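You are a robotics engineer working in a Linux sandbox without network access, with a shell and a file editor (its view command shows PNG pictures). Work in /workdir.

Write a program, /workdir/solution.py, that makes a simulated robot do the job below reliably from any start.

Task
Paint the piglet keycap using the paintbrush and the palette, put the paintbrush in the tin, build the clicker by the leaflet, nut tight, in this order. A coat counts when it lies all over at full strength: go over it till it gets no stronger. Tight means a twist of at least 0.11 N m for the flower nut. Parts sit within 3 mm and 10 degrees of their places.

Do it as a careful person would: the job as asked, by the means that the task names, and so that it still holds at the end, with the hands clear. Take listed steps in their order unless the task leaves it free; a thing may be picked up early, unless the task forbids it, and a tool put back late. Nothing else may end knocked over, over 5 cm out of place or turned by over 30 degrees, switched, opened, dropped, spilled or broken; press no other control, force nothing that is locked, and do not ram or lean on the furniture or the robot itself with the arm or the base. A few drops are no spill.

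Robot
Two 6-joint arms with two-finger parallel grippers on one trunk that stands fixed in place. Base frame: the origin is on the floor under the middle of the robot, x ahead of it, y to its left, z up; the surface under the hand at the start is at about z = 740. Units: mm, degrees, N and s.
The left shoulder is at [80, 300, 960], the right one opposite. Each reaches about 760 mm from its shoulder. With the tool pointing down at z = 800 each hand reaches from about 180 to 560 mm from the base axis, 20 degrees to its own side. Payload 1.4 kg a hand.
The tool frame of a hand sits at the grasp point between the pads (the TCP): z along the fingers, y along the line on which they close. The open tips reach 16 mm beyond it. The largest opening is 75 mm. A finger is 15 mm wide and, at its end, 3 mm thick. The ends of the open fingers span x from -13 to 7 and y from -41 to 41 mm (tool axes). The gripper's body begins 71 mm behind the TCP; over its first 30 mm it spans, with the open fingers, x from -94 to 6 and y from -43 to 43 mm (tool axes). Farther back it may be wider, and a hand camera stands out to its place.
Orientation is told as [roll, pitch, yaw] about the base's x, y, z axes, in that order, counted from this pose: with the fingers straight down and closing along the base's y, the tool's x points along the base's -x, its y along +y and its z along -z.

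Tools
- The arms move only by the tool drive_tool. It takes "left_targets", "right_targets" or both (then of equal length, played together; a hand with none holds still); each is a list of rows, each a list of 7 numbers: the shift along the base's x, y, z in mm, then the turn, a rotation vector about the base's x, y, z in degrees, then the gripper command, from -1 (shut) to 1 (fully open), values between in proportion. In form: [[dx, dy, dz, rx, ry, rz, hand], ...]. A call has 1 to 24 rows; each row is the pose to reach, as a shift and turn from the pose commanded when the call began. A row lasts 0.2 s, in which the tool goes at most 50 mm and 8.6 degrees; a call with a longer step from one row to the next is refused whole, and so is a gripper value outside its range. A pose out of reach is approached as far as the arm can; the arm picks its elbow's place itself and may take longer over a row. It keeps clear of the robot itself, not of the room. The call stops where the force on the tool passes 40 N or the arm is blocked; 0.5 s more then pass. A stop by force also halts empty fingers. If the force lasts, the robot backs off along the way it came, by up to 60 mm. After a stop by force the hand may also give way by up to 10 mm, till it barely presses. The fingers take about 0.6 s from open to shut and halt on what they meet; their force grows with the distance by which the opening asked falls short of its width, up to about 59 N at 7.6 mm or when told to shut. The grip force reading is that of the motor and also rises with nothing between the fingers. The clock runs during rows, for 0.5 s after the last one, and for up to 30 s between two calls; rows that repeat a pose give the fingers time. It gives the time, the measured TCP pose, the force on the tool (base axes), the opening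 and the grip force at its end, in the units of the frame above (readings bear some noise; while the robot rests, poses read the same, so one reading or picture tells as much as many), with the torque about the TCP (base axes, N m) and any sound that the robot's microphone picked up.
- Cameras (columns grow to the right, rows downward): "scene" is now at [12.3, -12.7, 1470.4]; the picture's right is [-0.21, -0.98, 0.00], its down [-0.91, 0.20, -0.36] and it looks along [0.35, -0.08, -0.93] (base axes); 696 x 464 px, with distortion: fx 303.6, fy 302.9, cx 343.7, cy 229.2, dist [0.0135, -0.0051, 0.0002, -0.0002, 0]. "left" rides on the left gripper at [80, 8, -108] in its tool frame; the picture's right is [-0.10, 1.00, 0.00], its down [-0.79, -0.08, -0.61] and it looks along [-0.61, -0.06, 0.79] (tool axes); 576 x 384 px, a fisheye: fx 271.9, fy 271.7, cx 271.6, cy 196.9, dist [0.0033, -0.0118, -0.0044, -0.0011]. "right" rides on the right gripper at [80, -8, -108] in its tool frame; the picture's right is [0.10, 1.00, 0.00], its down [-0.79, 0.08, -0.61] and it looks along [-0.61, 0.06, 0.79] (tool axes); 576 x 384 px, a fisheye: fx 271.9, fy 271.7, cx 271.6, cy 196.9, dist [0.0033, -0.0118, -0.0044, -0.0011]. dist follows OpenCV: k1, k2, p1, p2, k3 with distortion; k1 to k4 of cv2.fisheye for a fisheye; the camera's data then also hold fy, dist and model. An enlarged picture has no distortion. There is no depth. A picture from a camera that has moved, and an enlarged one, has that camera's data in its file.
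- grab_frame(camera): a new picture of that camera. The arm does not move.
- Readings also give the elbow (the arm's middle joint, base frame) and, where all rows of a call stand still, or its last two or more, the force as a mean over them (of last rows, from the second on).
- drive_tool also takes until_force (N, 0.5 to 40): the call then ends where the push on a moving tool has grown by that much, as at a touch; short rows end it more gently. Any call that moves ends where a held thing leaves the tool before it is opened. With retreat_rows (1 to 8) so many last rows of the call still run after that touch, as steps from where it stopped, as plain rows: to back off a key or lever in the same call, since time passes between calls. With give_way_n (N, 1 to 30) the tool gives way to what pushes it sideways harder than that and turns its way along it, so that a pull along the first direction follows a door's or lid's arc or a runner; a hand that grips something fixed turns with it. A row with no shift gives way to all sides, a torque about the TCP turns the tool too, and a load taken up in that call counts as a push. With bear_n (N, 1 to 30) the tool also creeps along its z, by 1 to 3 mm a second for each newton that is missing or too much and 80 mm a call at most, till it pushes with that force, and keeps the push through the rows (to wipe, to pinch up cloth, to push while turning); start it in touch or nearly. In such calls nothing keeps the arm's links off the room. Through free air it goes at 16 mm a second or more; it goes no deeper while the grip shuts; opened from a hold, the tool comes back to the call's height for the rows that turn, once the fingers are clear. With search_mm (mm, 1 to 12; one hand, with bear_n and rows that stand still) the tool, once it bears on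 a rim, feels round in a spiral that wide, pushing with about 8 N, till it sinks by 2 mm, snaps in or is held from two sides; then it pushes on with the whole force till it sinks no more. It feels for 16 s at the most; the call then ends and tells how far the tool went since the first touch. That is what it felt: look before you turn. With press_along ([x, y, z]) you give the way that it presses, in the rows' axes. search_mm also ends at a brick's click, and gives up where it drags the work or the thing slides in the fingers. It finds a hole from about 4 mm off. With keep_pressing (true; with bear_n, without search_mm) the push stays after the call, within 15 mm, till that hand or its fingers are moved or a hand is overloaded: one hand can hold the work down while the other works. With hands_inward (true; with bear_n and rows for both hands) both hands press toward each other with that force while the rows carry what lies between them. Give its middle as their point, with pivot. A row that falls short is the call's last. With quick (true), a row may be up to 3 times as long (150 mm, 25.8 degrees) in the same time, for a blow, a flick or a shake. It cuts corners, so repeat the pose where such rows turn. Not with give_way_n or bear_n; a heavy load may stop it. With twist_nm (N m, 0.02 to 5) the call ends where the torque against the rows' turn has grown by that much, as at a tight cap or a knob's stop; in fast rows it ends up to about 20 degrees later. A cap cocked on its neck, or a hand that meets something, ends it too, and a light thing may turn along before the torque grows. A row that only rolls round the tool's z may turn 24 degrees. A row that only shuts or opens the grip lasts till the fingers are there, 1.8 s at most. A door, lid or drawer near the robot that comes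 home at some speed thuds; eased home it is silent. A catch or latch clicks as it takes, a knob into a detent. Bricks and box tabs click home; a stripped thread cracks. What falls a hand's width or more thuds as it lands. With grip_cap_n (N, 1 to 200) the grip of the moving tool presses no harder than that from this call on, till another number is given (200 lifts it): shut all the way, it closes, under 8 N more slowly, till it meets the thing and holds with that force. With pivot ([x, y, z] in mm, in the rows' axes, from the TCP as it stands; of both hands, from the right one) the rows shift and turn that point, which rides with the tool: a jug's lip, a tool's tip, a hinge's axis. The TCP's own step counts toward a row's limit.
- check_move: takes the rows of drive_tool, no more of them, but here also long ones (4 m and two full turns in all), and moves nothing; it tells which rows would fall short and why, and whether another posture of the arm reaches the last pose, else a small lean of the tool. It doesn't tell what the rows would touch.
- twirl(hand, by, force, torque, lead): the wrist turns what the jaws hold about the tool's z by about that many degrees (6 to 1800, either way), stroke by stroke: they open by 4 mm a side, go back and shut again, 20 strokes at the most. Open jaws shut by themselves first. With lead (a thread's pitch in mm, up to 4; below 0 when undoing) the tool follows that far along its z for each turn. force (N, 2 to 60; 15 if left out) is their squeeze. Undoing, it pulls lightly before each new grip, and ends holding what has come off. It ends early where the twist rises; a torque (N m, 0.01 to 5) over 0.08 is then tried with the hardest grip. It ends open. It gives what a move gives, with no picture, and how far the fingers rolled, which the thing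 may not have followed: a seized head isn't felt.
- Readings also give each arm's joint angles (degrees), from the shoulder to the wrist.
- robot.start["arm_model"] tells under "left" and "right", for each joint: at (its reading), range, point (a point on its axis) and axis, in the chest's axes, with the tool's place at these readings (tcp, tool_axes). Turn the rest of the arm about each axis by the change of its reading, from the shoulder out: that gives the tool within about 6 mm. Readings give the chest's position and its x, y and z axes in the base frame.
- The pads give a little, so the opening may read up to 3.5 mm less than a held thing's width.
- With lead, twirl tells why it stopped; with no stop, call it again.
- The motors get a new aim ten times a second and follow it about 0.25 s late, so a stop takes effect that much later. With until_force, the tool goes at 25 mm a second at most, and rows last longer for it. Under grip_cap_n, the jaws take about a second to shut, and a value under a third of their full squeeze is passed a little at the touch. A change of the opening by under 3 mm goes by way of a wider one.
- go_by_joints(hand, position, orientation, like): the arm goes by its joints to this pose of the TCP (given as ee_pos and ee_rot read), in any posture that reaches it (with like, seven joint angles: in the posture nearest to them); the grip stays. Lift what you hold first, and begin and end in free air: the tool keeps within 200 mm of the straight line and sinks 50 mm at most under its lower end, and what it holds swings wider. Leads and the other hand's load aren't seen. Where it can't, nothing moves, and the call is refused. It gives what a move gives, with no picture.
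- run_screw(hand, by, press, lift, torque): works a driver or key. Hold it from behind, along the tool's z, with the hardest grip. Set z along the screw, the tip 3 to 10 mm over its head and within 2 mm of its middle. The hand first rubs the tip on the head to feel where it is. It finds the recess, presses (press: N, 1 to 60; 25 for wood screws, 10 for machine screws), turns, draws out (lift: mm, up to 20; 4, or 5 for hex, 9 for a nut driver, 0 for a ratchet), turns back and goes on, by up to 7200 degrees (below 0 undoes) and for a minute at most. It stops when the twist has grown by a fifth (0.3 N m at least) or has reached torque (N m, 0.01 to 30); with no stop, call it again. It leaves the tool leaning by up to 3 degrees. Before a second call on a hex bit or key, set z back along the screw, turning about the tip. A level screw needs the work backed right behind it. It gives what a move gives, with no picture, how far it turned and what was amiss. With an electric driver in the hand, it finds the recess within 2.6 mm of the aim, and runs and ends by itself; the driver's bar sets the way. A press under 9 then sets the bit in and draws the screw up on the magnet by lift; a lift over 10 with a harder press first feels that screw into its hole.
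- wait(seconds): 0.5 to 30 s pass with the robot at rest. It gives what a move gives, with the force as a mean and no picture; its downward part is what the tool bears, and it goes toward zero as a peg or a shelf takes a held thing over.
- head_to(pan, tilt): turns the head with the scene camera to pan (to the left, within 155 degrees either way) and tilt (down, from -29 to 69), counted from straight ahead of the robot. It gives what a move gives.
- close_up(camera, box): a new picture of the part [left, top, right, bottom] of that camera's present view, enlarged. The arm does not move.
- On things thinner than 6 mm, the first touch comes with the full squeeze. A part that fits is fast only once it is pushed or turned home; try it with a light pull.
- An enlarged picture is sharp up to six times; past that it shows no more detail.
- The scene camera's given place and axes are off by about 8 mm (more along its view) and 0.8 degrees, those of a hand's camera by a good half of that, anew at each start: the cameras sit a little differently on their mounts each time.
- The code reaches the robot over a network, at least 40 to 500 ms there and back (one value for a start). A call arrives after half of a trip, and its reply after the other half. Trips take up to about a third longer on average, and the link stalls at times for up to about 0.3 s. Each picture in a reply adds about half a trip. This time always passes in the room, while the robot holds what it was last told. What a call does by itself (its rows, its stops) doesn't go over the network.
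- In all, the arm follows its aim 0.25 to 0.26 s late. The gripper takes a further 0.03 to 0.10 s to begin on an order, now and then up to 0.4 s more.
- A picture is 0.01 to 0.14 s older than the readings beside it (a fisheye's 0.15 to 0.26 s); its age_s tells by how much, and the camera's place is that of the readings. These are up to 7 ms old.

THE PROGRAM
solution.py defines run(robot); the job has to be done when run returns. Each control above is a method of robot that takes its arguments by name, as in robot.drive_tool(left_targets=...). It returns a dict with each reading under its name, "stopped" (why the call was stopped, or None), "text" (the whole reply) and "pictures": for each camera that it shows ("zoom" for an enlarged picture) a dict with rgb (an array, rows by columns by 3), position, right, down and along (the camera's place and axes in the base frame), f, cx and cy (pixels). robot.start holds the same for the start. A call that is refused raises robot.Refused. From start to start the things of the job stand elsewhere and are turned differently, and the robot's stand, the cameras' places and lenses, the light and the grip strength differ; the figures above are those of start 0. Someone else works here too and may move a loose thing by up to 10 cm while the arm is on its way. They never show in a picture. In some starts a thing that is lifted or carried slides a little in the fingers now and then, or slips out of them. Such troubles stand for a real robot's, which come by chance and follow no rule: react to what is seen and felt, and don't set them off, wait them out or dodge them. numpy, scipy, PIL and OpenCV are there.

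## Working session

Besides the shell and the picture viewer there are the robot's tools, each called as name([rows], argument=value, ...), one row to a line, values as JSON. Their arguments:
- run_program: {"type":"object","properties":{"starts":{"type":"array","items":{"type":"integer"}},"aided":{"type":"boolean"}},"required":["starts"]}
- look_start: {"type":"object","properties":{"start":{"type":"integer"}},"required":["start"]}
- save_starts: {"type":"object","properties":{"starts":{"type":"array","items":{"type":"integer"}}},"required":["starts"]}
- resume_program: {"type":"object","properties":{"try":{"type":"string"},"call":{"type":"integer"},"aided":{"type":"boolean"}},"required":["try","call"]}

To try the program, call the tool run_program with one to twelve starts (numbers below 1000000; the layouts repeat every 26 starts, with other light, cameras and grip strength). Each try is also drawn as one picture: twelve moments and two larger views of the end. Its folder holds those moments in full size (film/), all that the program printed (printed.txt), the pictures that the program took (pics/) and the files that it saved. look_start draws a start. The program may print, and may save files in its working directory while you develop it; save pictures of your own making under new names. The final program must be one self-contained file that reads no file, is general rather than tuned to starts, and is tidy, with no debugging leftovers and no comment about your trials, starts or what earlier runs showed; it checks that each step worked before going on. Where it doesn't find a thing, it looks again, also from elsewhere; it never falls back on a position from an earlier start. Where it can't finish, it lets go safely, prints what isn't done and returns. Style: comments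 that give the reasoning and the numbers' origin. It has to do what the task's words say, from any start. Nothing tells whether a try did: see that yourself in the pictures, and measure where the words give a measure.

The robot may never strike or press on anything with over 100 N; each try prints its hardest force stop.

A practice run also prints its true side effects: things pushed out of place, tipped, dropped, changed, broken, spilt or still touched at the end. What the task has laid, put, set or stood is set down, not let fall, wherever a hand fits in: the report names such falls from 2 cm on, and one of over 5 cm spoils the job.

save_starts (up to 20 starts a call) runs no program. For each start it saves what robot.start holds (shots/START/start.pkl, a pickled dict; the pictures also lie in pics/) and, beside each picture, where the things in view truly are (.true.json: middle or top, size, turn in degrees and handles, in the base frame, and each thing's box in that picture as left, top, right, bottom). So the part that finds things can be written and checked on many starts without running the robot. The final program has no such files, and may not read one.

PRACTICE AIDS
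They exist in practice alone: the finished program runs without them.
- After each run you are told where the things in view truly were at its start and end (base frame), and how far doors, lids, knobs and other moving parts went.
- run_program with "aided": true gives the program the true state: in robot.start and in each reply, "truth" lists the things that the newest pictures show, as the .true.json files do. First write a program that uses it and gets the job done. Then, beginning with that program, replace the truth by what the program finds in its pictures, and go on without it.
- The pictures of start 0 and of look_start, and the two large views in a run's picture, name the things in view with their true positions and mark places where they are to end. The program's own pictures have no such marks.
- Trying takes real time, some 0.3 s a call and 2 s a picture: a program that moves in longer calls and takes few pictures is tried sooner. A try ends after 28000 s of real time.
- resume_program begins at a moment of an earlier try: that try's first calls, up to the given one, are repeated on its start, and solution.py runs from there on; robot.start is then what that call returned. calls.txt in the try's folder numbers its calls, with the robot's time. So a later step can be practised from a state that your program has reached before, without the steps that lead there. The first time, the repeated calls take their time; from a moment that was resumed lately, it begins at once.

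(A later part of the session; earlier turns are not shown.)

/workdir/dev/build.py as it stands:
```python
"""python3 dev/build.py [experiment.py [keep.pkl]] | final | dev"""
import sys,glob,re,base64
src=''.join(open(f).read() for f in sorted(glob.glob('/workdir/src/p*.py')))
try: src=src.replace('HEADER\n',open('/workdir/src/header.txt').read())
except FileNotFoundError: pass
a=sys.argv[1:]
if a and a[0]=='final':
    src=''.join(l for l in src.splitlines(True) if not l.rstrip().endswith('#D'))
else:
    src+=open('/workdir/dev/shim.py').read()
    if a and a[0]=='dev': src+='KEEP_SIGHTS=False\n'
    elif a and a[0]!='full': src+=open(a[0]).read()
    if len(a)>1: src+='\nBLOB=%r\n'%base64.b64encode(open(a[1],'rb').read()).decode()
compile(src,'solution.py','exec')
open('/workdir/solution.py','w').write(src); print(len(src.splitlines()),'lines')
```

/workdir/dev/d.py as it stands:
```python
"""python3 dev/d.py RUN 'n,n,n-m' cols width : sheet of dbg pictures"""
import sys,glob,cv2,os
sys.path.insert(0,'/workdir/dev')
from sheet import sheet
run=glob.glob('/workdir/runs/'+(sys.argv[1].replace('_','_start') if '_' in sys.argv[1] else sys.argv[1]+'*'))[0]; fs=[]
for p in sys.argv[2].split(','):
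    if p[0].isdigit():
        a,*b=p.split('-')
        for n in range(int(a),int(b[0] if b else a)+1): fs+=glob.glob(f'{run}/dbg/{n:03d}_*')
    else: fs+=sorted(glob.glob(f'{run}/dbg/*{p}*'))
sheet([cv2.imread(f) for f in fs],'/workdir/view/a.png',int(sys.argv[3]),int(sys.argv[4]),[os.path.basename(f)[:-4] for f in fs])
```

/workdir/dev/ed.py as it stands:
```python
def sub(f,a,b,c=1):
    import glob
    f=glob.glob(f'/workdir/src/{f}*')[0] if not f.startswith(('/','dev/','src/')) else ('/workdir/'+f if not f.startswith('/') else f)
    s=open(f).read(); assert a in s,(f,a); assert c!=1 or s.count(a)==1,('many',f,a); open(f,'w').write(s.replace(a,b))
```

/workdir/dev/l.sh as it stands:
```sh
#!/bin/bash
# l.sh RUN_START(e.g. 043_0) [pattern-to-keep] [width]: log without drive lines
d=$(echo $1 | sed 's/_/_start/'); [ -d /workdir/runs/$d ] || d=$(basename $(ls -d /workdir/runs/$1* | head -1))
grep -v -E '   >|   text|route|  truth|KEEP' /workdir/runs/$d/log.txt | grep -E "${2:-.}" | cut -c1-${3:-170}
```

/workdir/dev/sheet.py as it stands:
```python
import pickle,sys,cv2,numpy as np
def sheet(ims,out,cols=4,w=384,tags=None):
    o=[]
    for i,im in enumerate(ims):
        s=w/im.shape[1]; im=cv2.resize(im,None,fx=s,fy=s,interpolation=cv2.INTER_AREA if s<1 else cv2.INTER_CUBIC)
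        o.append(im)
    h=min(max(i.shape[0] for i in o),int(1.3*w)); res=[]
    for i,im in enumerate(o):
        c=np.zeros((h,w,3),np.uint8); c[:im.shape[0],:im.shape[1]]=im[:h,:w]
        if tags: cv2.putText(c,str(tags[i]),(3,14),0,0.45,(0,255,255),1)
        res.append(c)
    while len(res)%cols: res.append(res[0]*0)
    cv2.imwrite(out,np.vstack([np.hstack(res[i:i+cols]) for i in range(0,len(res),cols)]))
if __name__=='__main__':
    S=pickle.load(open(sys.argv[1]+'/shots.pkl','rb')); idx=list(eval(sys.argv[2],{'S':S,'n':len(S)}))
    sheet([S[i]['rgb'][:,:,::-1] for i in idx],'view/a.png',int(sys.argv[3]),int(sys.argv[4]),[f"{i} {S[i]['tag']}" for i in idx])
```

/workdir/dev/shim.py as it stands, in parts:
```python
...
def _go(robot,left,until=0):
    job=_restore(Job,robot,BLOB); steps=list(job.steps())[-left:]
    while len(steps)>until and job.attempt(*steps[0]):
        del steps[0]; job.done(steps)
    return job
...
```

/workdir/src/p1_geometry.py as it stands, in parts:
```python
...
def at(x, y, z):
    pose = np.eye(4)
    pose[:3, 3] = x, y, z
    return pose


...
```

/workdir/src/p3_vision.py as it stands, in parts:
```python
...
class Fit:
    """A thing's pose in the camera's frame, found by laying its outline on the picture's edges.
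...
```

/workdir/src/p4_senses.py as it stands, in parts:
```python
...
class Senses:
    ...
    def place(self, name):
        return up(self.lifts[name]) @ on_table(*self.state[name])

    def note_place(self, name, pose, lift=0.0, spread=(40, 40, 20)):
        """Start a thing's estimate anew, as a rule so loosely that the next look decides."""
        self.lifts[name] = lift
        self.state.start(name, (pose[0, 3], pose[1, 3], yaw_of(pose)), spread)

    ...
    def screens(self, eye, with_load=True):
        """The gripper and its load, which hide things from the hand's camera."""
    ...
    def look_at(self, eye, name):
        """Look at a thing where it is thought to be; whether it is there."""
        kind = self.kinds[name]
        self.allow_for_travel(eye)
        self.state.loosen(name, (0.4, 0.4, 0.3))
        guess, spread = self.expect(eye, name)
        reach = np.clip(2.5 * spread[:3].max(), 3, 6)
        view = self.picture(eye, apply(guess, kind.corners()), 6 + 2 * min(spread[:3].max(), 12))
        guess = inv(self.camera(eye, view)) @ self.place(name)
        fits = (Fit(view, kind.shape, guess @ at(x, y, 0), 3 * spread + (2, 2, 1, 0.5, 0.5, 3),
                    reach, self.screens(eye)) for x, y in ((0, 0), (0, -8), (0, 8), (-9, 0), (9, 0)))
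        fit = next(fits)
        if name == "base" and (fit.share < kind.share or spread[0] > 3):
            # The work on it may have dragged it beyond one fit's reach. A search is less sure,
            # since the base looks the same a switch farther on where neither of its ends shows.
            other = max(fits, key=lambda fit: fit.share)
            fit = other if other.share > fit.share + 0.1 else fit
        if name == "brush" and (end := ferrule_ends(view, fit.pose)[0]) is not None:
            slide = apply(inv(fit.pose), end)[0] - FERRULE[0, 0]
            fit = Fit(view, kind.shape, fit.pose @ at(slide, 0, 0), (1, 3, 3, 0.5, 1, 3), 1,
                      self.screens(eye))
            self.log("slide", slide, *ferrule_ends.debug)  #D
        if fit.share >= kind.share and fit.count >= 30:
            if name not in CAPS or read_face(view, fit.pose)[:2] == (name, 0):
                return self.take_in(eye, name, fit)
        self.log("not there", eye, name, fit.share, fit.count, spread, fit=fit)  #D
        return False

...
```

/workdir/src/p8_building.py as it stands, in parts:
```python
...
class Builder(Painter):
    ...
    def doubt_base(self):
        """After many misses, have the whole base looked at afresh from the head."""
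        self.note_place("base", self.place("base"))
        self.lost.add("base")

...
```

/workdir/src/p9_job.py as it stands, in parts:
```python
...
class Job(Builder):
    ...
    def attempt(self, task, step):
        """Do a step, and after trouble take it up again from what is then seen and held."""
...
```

```bash
cd /workdir/dev; cat > edit26.py <<'EOF'
from ed import sub
sub('p4','''        fits = (Fit(view, kind.shape, guess @ at(x, y, 0), 3 * spread + (2, 2, 1, 0.5, 0.5, 3),
                    reach, self.screens(eye)) for x, y in ((0, 0), (0, -8), (0, 8), (-9, 0), (9, 0)))
''','''        fits = (Fit(view, kind.shape, guess @ at(x, y, 0), 3 * spread + (2, 2, 1, 0.5, 0.5, 3),
                    reach, self.screens(eye))
                for x, y in ((0, 0), (0, -8), (0, 8), (-9, 0), (9, 0)))
''')
EOF
PYTHONPATH=.:$PYTHONPATH python3 edit26.py
cat > x44.py <<'EOF'
def _more(job,left,until):
    steps=list(job.steps())[-left:]
    while len(steps)>until and job.attempt(*steps[0]):
        del steps[0]; job.done(steps)
def experiment(robot):
    job=_go(robot,5,4)
    for left in (4,3,2):
        job.doubt_base()
        _more(job,left,left-1)
    _more(job,1,0)
EOF
cd ..; python3 dev/build.py dev/x44.py runs/067_start206/keep_5.pkl
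```

```text
2489 lines
```

resume_program(try="067_start206", call=630, aided=true)

```text
start 206: the program ran to its end; ended at 1383 s after 141 calls; force stops 0; side effects: none; picture: runs/068_start206/film.png
truly, at the start (base frame, mm): paintbrush middle [456.0, -296.0, 762.0], turned 18.0 degrees; piglet keycap middle [518.0, 20.0, 747.0], turned -109.0 degrees; palette middle [555.0, -361.0, 745.0], turned 87.0 degrees; tin top [360.0, -299.0, 744.0], turned -94.0 degrees; clicker base middle [418.0, -126.0, 759.0], turned 0.0 degrees; clicker cover middle [676.0, 233.0, 744.0], turned -160.0 degrees; flower nut middle [572.0, 336.0, 747.0], turned -76.0 degrees; hen keycap middle [451.0, 178.0, 747.0], turned 170.0 degrees; cow keycap middle [572.0, -26.0, 747.0], turned 168.0 degrees; panda keycap middle [402.0, 242.0, 747.0], turned 90.0 degrees; tin middle [360.0, -299.0, 749.0], turned -94.0 degrees; brush rest middle [458.0, -300.0, 752.0], turned -72.0 degrees; second switch stem middle [378.0, -126.0, 774.0], slid to -0.0 (shut 0.0, open 3.0); third switch stem middle [416.0, -126.0, 774.0], slid to -0.0 (shut 0.0, open 3.0); first switch stem middle [340.0, -127.0, 774.0], slid to -0.0 (shut 0.0, open 3.0); fourth switch stem middle [454.0, -126.0, 774.0], slid to -0.0 (shut 0.0, open 3.0)
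truly, at the end (base frame, mm): paintbrush middle [360.0, -299.0, 749.0], turned -4.0 degrees; piglet keycap middle [429.0, 48.0, 781.0], turned 59.0 degrees; palette middle [555.0, -361.0, 745.0], turned 88.0 degrees; tin top [360.0, -299.0, 744.0], turned -94.0 degrees; clicker base middle [410.0, 18.0, 759.0], turned 59.0 degrees; clicker cover middle [410.0, 17.0, 762.0], turned 59.0 degrees; flower nut middle [454.0, 90.0, 774.0], turned 123.0 degrees; hen keycap middle [370.0, -49.0, 781.0], turned 59.0 degrees; cow keycap middle [389.0, -17.0, 781.0], turned 58.0 degrees; panda keycap middle [409.0, 16.0, 781.0], turned 59.0 degrees; tin middle [360.0, -299.0, 749.0], turned -94.0 degrees; brush rest middle [458.0, -298.0, 752.0], turned -72.0 degrees
truly, parts that move: second switch stem slides from 0 (shut) to 3 (open) mm: -0 at the start, -0 to 3 on the way, -0 at the end; third switch stem slides from 0 (shut) to 3 (open) mm: -0 at the start, -0 to 3 on the way, -0 at the end; first switch stem slides from 0 (shut) to 3 (open) mm: -0 at the start, -0 to 3 on the way, -0 at the end; fourth switch stem slides from 0 (shut) to 3 (open) mm: -0 at the start, -0 to 3 on the way, -0 at the end
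```

```bash
cd /workdir; dev/l.sh 068_206 'STEP|base|pressed|TROUBLE|height' 150; python3 dev/d.py 068_206 'see_scene_base' 3 520
```

```text
[0 1126] STEP click the hen on 
[14 1152] see left base share 0.67 seen 0.53 chi 21 [-0.51  9.47 -3.61  1.02  0.26  1.01] [0.32 0.3  0.68 0.62 0.58 0.15] #4
[17 1154] see left base share 0.66 seen 0.47 chi 3 [-0.75  0.45 -0.39 -0.24  0.29 -0.  ] [0.28 0.24 0.58 0.47 0.54 0.16] #6
[23 1168] height [ 0.73  0.   30.71 -0.06 -0.23  0.14] 
[23 1168] pressed hen True 0 
[26 1172] STEP click the cow on 
[30 1178] candidate scene base base [398.  22.] 0.87 309 [np.float64(0.87)] #7
[30 1178] see scene base share 0.87 seen 0.91 chi 4 [-3.98  3.    0.13  0.83  0.05  0.54] [0.38 0.52 1.01 0.42 0.31 0.17] #8
[30 1178] relay cow -1.64 12.74 [360. 180. 740.   0.   0. 150.] ('right', Grasp(width=29, height=7, tip=2, x=0, yaw=270, lean=-42)) 
[61 1246] see left base share 0.67 seen 0.60 chi 10 [ 3.31  3.42 -2.66  0.54  0.62 -0.14] [0.31 0.28 0.49 0.56 0.58 0.17] #17
[64 1248] see left base share 0.69 seen 0.56 chi 3 [ 0.65  0.18 -0.41  0.09  0.28  0.11] [0.28 0.3  0.44 0.66 0.52 0.17] #19
[70 1262] height [ 0.74  0.1  30.19 -0.19 -0.4   0.11] 
[70 1262] pressed cow True 0 
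[73 1266] STEP click the panda on 
[77 1273] candidate scene base base [395.  22.] 0.83 227 [np.float64(0.83)] #20
[77 1273] see scene base share 0.83 seen 0.87 chi 3 [-0.8   0.3  -0.    0.64  0.09  0.01] [0.36 0.49 0.93 0.42 0.33 0.17] #21
[89 1293] see left base share 0.80 seen 0.34 chi 8 [ 2.66  3.04 -2.84 -0.01 -0.78 -0.19] [0.29 0.56 0.46 1.39 0.36 0.14] #25
[92 1294] see left base share 0.92 seen 0.26 chi 3 [ 0.75 -0.09  0.32 -0.06 -0.33 -0.07] [0.25 0.39 0.46 0.96 0.36 0.14] #27
[97 1306] height [-0.58  0.62 29.55  0.28  0.05  0.13] 
[97 1306] pressed panda True 0 
[100 1311] STEP click the piglet on 
[103 1315] candidate scene base base [395.  22.] 0.88 173 [np.float64(0.88)] #28
[103 1315] see scene base share 0.88 seen 0.81 chi 2 [-0.56  0.06 -0.12  0.43  0.1   0.16] [0.35 0.49 0.93 0.43 0.34 0.17] #29
[115 1336] see left base share 0.72 seen 0.42 chi 3 [-0.55  1.85 -1.38 -0.36  0.28 -0.34] [0.33 0.59 1.05 1.24 0.85 0.19] #33
[118 1337] see left base share 0.81 seen 0.30 chi 1 [-0.08  0.21  0.49 -0.19  0.22 -0.06] [0.29 0.43 0.85 0.95 0.72 0.19] #35
[124 1351] height [-0.37 -2.66 35.42 -0.55 -0.26  0.12] 
[124 1351] pressed piglet False 0 
[127 1357] see left base share 0.78 seen 0.47 chi 3 [ 0.78 -0.31 -0.19  0.05  0.09  0.08] [0.27 0.4  0.54 0.94 0.4  0.13] #36
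[130 1358] see left base share 0.85 seen 0.27 chi 3 [ 0.82  0.02 -0.36 -0.02  0.13  0.07] [0.18 0.41 0.44 1.   0.33 0.16] #38
[136 1372] height [-0.28  0.54 28.14 -0.23 -0.02  0.13] 
[136 1372] pressed piglet True 0 
[139 1377] STEP take the hands away 
```

View /workdir/view/a.png

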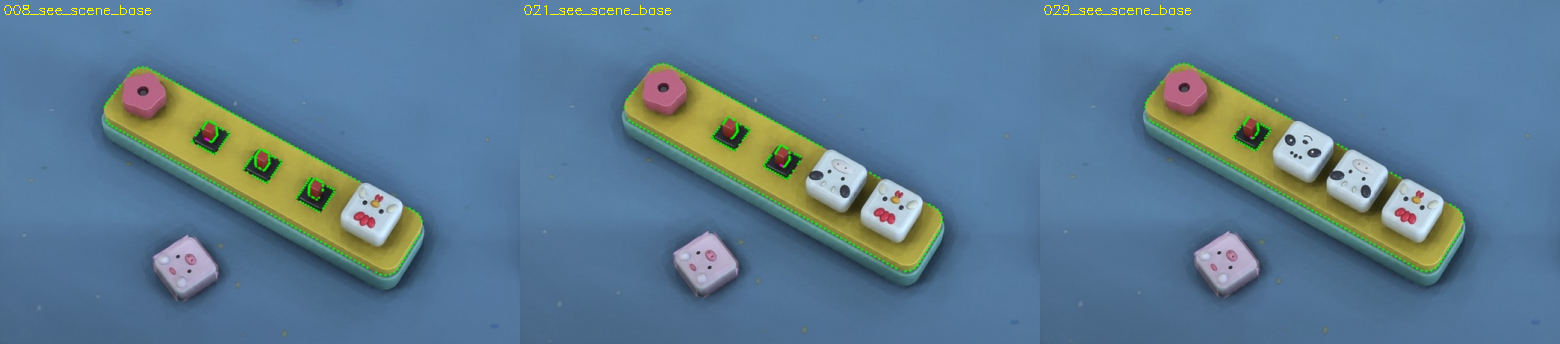

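```bash
cd /workdir; grep -E 'KEEP [78] ' runs/067_start213/log.txt; cat > dev/x45.py <<'EOF'
def experiment(robot):
    real=Builder.aim_at_stud
    def biased(self):
        real(self); self.note_place('base',self.place('base')@at(-1.4,1.6,0),0.0,(3,3,2))
    Builder.aim_at_stud=biased
    Builder.nut_has_missed=False
    job=_go(robot,7,4)
EOF
python3 dev/build.py dev/x45.py runs/067_start213/keep_7.pkl
```

```text
[429 751] KEEP 8 call 429
[455 797] KEEP 7 call 455
2486 lines
```

resume_program(try="067_start213", call=455, aided=true)

```text
start 213: the program ran to its end; ended at 1183 s after 168 calls; force stops 1, the hardest at 40 N; side effects: none; picture: runs/069_start213/film.png
truly, at the start (base frame, mm): paintbrush middle [372.0, -278.0, 762.0], turned 0.0 degrees; piglet keycap middle [279.0, -13.0, 747.0], turned 9.0 degrees; palette middle [459.0, -279.0, 745.0], turned -91.0 degrees; tin top [281.0, -339.0, 744.0], turned -91.0 degrees; clicker base middle [469.0, -83.0, 759.0], turned 89.0 degrees; clicker cover middle [524.0, 248.0, 744.0], turned -110.0 degrees; flower nut middle [327.0, 358.0, 747.0], turned 71.0 degrees; hen keycap middle [303.0, 181.0, 747.0], turned -12.0 degrees; cow keycap middle [423.0, 168.0, 747.0], turned -74.0 degrees; panda keycap middle [298.0, 127.0, 747.0], turned 141.0 degrees; brush rest middle [372.0, -283.0, 752.0], turned -90.0 degrees; tin middle [281.0, -339.0, 749.0], turned -91.0 degrees; first switch stem middle [468.0, -161.0, 774.0], slid to -0.0 (shut 0.0, open 3.0); second switch stem middle [468.0, -123.0, 774.0], slid to -0.0 (shut 0.0, open 3.0); third switch stem middle [469.0, -85.0, 774.0], slid to -0.0 (shut 0.0, open 3.0); fourth switch stem middle [470.0, -47.0, 774.0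], slid to -0.0 (shut 0.0, open 3.0)
truly, at the end (base frame, mm): paintbrush middle [281.0, -339.0, 749.0], turned -2.0 degrees; piglet keycap middle [332.0, 48.0, 747.0], turned 35.0 degrees; palette middle [459.0, -279.0, 745.0], turned -91.0 degrees; tin top [277.0, -338.0, 744.0], turned -90.0 degrees; clicker base middle [386.0, 7.0, 759.0], turned 42.0 degrees; clicker cover middle [386.0, 6.0, 762.0], turned 42.0 degrees; flower nut middle [449.0, 64.0, 774.0], turned -55.0 degrees; hen keycap middle [328.0, -45.0, 781.0], turned 42.0 degrees; cow keycap middle [423.0, 168.0, 747.0], turned -74.0 degrees; panda keycap middle [298.0, 127.0, 747.0], turned 141.0 degrees; first switch stem middle [328.0, -45.0, 774.0], slid to -0.0 (shut 0.0, open 3.0); second switch stem middle [356.0, -20.0, 774.0], slid to -0.0 (shut 0.0, open 3.0); third switch stem middle [385.0, 6.0, 774.0], slid to -0.0 (shut 0.0, open 3.0); fourth switch stem middle [413.0, 31.0, 774.0], slid to -0.0 (shut 0.0, open 3.0); brush rest middle [373.0, -283.0, 752.0], turned -90.0 degrees; tin middle [277.0, -338.0, 749.0], turned -90.0 degrees
truly, parts that move: first switch stem slides from 0 (shut) to 3 (open) mm: -0 at the start, -0 to 2.9 on the way, -0 at the end; second switch stem slides from 0 (shut) to 3 (open) mm: -0 at the start, -0 to -0 on the way, -0 at the end; third switch stem slides from 0 (shut) to 3 (open) mm: -0 at the start, -0 to -0 on the way, -0 at the end; fourth switch stem slides from 0 (shut) to 3 (open) mm: -0 at the start, -0 to -0 on the way, -0 at the end
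```

```bash
cd /workdir; dev/l.sh 069_213 'STEP|base|pressed|TROUBLE|height|peck|stud' 150; grep -n 'limit' runs/069_start213/log.txt | cut -c1-420
```

```text
[0 797] STEP put the nut on 
[12 818] see left base share 0.74 seen 0.64 chi 5 [ 1.26  0.15  0.74  1.02 -0.29  0.13] [0.39 0.27 0.48 0.53 0.27 0.12] #4
[15 819] see left base share 0.68 seen 0.63 chi 3 [ 0.54  0.6   0.28  0.7  -0.1  -0.01] [0.32 0.26 0.41 0.53 0.24 0.11] #6
[16 819] stud 1.00 27 [1.   0.75] #7
[18 824] peck [0. 0.] [-0.68  0.39 37.24] 
[20 829] peck [ 1.44 -0.19] [ 1.63  0.21 33.92] 
[21 829] height [   1.45   -0.97   34.03   -0.06   -0.23 -135.08] 
[24 832] STEP tighten the nut 
[29 845] see right base share 0.72 seen 0.88 chi 1 [ 0.78  1.14 -1.58  0.17  0.13 -0.11] [0.39 0.17 0.31 0.33 0.2  0.11] #10
[31 847] see right base share 0.62 seen 0.88 chi 1 [ 0.05 -0.02  0.26 -0.2  -0.1   0.03] [0.32 0.15 0.29 0.29 0.18 0.11] #11
[34 855] at grasp right base [-90.69   0.    23.06   0.   -30.     0.  ] [-0.96  0.33  1.44  0.09 -0.32  0.01] 
[37 861] see left base share 0.74 seen 0.47 chi 5 [ 0.93  1.21 -0.44  0.34 -0.98  0.38] [0.31 0.3  0.7  0.57 0.47 0.16] #12
[145 1144] STEP click the hen on 
[159 1168] see left base share 0.80 seen 0.52 chi 1 [ 0.1   0.3  -0.55  0.61 -0.4   0.34] [0.5  0.37 0.53 0.72 0.37 0.14] #31
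[162 1170] see left base share 0.74 seen 0.51 chi 3 [-0.46 -0.22 -0.36  0.48 -0.13 -0.09] [0.26 0.2  0.33 0.39 0.25 0.11] #33
[166 1180] height [ 0.67 -0.23 31.65  0.17  0.15 -0.02] 
[166 1180] pressed hen True 0 
287:[166 1180]    > drive l 17 [0.3, -0.4, -27.1, 0.0, 0.0, 0.0, -1.0] {'until_force': 30} => [325.2, -64.9, 797.8] [-7.0, 2.9, 43.6] F [0.7, -0.7, 0.5] T [0.18, -0.02, 0.02] w 28.50 54.10 stopped in row 13 (left hand): the force on the tool passed its limit at 40 N (the readings are from after the stop); the commanded pose is now the measured one
288:[166 1180]    text: left joints allow a turn about the tool's z of: [220.0, -20.0] | heard: snap | stops so far: 1, the hardest at 40 N | stopped in row 13 (left hand): the force on the tool passed its limit at 40 N (the readings are from after the stop); the commanded pose is now the measured one
```

```bash
cd /workdir; cat > dev/x45.py <<'EOF'
def experiment(robot):
    real=Builder.aim_at_stud; bias=[(0,4.5),(0,4.5),(0,2.2),(0,2.2),(0,0)]
    def biased(self):
        real(self); self.note_place('base',self.place('base')@at(*bias.pop(0),0),0.0,(3,3,2))
    Builder.aim_at_stud=biased
    Builder.nut_has_missed=False
    job=_go(robot,7,6)
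EOF
python3 dev/build.py dev/x45.py runs/067_start213/keep_7.pkl
```

```text
2486 lines
```

resume_program(try="067_start213", call=455, aided=true)

```text
start 213: the program ran to its end; ended at 936 s after 76 calls; force stops 0; side effects: none; picture: runs/070_start213/film.png
truly, at the start (base frame, mm): paintbrush middle [372.0, -278.0, 762.0], turned 0.0 degrees; piglet keycap middle [279.0, -13.0, 747.0], turned 9.0 degrees; palette middle [459.0, -279.0, 745.0], turned -91.0 degrees; tin top [281.0, -339.0, 744.0], turned -91.0 degrees; clicker base middle [469.0, -83.0, 759.0], turned 89.0 degrees; clicker cover middle [524.0, 248.0, 744.0], turned -110.0 degrees; flower nut middle [327.0, 358.0, 747.0], turned 71.0 degrees; hen keycap middle [303.0, 181.0, 747.0], turned -12.0 degrees; cow keycap middle [423.0, 168.0, 747.0], turned -74.0 degrees; panda keycap middle [298.0, 127.0, 747.0], turned 141.0 degrees; brush rest middle [372.0, -283.0, 752.0], turned -90.0 degrees; tin middle [281.0, -339.0, 749.0], turned -91.0 degrees; first switch stem middle [468.0, -161.0, 774.0], slid to -0.0 (shut 0.0, open 3.0); second switch stem middle [468.0, -123.0, 774.0], slid to -0.0 (shut 0.0, open 3.0); third switch stem middle [469.0, -85.0, 774.0], slid to -0.0 (shut 0.0, open 3.0); fourth switch stem middle [470.0, -47.0, 774.0], slid to -0.0 (shut 0.0, open 3.0)
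truly, at the end (base frame, mm): paintbrush middle [281.0, -339.0, 749.0], turned -2.0 degrees; piglet keycap middle [332.0, 48.0, 747.0], turned 35.0 degrees; palette middle [459.0, -279.0, 745.0], turned -91.0 degrees; tin top [277.0, -338.0, 744.0], turned -90.0 degrees; clicker base middle [385.0, 5.0, 759.0], turned 43.0 degrees; clicker cover middle [385.0, 4.0, 762.0], turned 43.0 degrees; flower nut middle [448.0, 63.0, 780.0], turned -19.0 degrees; hen keycap middle [303.0, 181.0, 747.0], turned -12.0 degrees; cow keycap middle [423.0, 168.0, 747.0], turned -74.0 degrees; panda keycap middle [298.0, 127.0, 747.0], turned 141.0 degrees; fourth switch stem middle [412.0, 29.0, 774.0], slid to -0.0 (shut 0.0, open 3.0); third switch stem middle [384.0, 4.0, 774.0], slid to -0.0 (shut 0.0, open 3.0); second switch stem middle [356.0, -22.0, 774.0], slid to -0.0 (shut 0.0, open 3.0); first switch stem middle [328.0, -48.0, 774.0], slid to -0.0 (shut 0.0, open 3.0); leaflet middle [618.0, -106.0, 873.0], turned -89.0 degrees; tin middle [277.0, -338.0, 749.0], turned -90.0 degrees
truly, parts that move: first switch stem slides from 0 (shut) to 3 (open) mm: -0 at the start, -0 to -0 on the way, -0 at the end; second switch stem slides from 0 (shut) to 3 (open) mm: -0 at the start, -0 to -0 on the way, -0 at the end; third switch stem slides from 0 (shut) to 3 (open) mm: -0 at the start, -0 to -0 on the way, -0 at the end; fourth switch stem slides from 0 (shut) to 3 (open) mm: -0 at the start, -0 to -0 on the way, -0 at the end
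put the nut on: the nut has missed the stud
```

```bash
cd /workdir; dev/l.sh 070_213 'STEP|base|pressed|TROUBLE|height|peck|stud|part|in hand' 130
```

```text
[0 797] STEP put the nut on 
[11 816] in hand left nut 0.88 61 [ 0.4  -0.15  0.49 -0.46 -0.53 -0.12] [0.09 0.1  0.13 0.32 0.31 0.35] [  0.33   0.11 -17.52  -0.
[13 820] see left base share 0.72 seen 0.63 chi 7 [ 0.79  0.4   0.44  1.12 -0.11  0.11] [0.29 0.22 0.39 0.42 0.22 0.11] #4
[15 821] in hand left nut 0.74 51 [ 0.11 -0.11 -0.11 -0.39 -0.16  0.02] [0.09 0.11 0.14 0.38 0.32 0.4 ] [  0.48   0.08 -17.62  -0.
[16 821] see left base share 0.69 seen 0.62 chi 7 [ 1.11  0.94  0.39  0.75 -0.27  0.03] [0.29 0.22 0.38 0.43 0.21 0.11] #6
[17 821] stud 0.86 25 [1.24 0.84] #7
[21 830] peck [0. 0.] [-0.09  0.14 36.96] 
[23 835] peck [ 1.15 -0.07] [ 0.15  0.07 36.92] 
[25 839] peck [0.86 0.94] [-0.41  0.86 37.17] 
[27 844] peck [0.   0.64] [ 0.13  0.27 36.87] 
[29 848] peck [-0.51 -0.47] [-0.48  0.28 36.91] 
[31 853] peck [ 0.52 -1.33] [ 0.48 -1.16 37.03] 
[32 854] TROUBLE put the nut on the nut has missed the stud 
[33 855] STEP put the nut on 
[35 857] see left base share 0.69 seen 0.64 chi 3 [ 0.53  5.21 -0.16  0.51 -0.05 -0.09] [0.28 0.24 0.39 0.47 0.22 0.11] #8
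[37 858] in hand left nut 0.90 62 [-0.11  0.04  0.01  0.04 -0.09  1.04] [0.1  0.11 0.14 0.36 0.31 0.37] [  0.37   0.04 -17.63  -0.
[38 858] see left base share 0.69 seen 0.61 chi 6 [ 0.87  0.52  0.6   0.68 -0.07  0.01] [0.27 0.21 0.37 0.4  0.21 0.11] #10
[39 858] stud 0.74 20 [1.21 0.77] #11
[42 866] peck [0. 0.] [-0.58 -0.8  37.05] 
[44 870] peck [1.39 0.4 ] [ 0.93 -0.48 36.96] 
[46 875] peck [0.72 1.68] [ 0.86  0.94 36.99] 
[48 879] peck [-0.78  1.34] [-1.39  1.46 37.23] 
[50 884] peck [-0.53 -0.36] [-0.39 -0.8  37.04] 
[52 888] peck [ 0.45 -0.69] [ 0.48 -0.97 37.16] 
[54 892] peck [2.04 0.32] [ 0.84  0.4  37.3 ] 
[56 897] peck [2.24 1.3 ] [ 1.61  0.78 37.05] 
[58 902] peck [1.24 2.22] [ 0.58  1.83 37.03] 
[60 906] peck [0.03 2.26] [-0.18  1.53 37.13] 
[62 910] peck [-1.19  1.72] [-1.13  1.04 36.94] 
[64 915] peck [-1.82  0.61] [-0.81  0.85 37.25] 
[66 919] peck [-2.03 -0.99] [-2.41 -0.11 37.31] 
[68 924] peck [-0.63 -2.25] [-0.46 -1.93 36.87] 
[70 928] peck [ 0.52 -2.23] [ 0.17 -1.7  37.03] 
[72 933] peck [ 1.75 -1.61] [ 1.87 -2.08 32.91] 
[73 933] in hand left nut 0.94 62 [-0.12  0.09  0.41 -0.95 -0.47  1.17] [0.1  0.11 0.14 0.37 0.37 0.42] [  0.21   0.05 -17.22  -1.
[73 933] height [  -0.     -2.78   33.32   -1.09    0.44 -133.8 ] 
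[76 936] part left nut 0.94 98 [-0.31 -3.71  0.75  0.45  0.77 10.41] #13
```

```bash
cd /workdir; cp -r src src_bak_0700; python3 dev/build.py final; cp solution.py dev/final_v2.py; diff dev/final_v1.py solution.py; awk 'length>100' solution.py | wc -l; python3 -m pyflakes solution.py 2>&1 | head
```

```text
2350 lines
943,944c943,951
<         fit = Fit(view, kind.shape, guess, 3 * spread + (2, 2, 1, 0.5, 0.5, 3), reach,
<                   self.screens(eye))
---
>         fits = (Fit(view, kind.shape, guess @ at(x, y, 0), 3 * spread + (2, 2, 1, 0.5, 0.5, 3),
>                     reach, self.screens(eye))
>                 for x, y in ((0, 0), (0, -8), (0, 8), (-9, 0), (9, 0)))
>         fit = next(fits)
>         if name == "base" and (fit.share < kind.share or spread[0] > 3):
>             # The work on it may have dragged it beyond one fit's reach. A search is less sure,
>             # since the base looks the same a switch farther on where neither of its ends shows.
>             other = max(fits, key=lambda fit: fit.share)
>             fit = other if other.share > fit.share + 0.1 else fit
1416a1424,1425
>             if name in ("base", "cover"):       # from so near, its place may be a switch out
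>                 self.lost.add(name)
1946c1955,1959
< # Where a part is aimed, try after try. A miss is mostly mended by a fresh look; if not, its
---
> # The nut's bore takes the stud from 0.8 mm off at most, and the aim is not much better. So it is
> # tried at the aim and on rings round it: the first finds the stud within 1.4 mm, both within 2.4.
> NUT_SPOTS = [apply(rz(360 * step / count), (radius, 0, 0))
>              for radius, count in ((0, 1), (1.1, 5), (2.0, 10)) for step in range(count)]
> # Where another part is aimed, try after try. A miss is mostly mended by a fresh look; if not, its
1968a1982
>         self.nut_has_missed = False
2093a2108,2113
>         self.doubt_base()
> 
>     def doubt_base(self):
>         """After many misses, have the whole base looked at afresh from the head."""
>         self.note_place("base", self.place("base"))
>         self.lost.add("base")
2157,2158c2177
<         """The nut's bore takes the stud from 0.8 mm off at most, and the aim is not much better.
<         So it is set down lightly at the aim and then round about it, till it sinks."""
---
>         """Set the nut down lightly on the stud, spot after spot, till it sinks."""
2162c2181
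<         for spot in [np.zeros(3)] + [apply(rz(angle), (1.1, 0, 0)) for angle in range(0, 360, 72)]:
---
>         for spot in NUT_SPOTS if self.nut_has_missed else NUT_SPOTS[:6]:    # first a fresh look
2173a2193,2195
>         if self.nut_has_missed:
>             self.doubt_base()
>         self.nut_has_missed = True
2209a2232
>                 self.state.loosen("base", (3, 3, 2))    # both soft arms have given way with it
0
python3.13: No module named pyflakes
```

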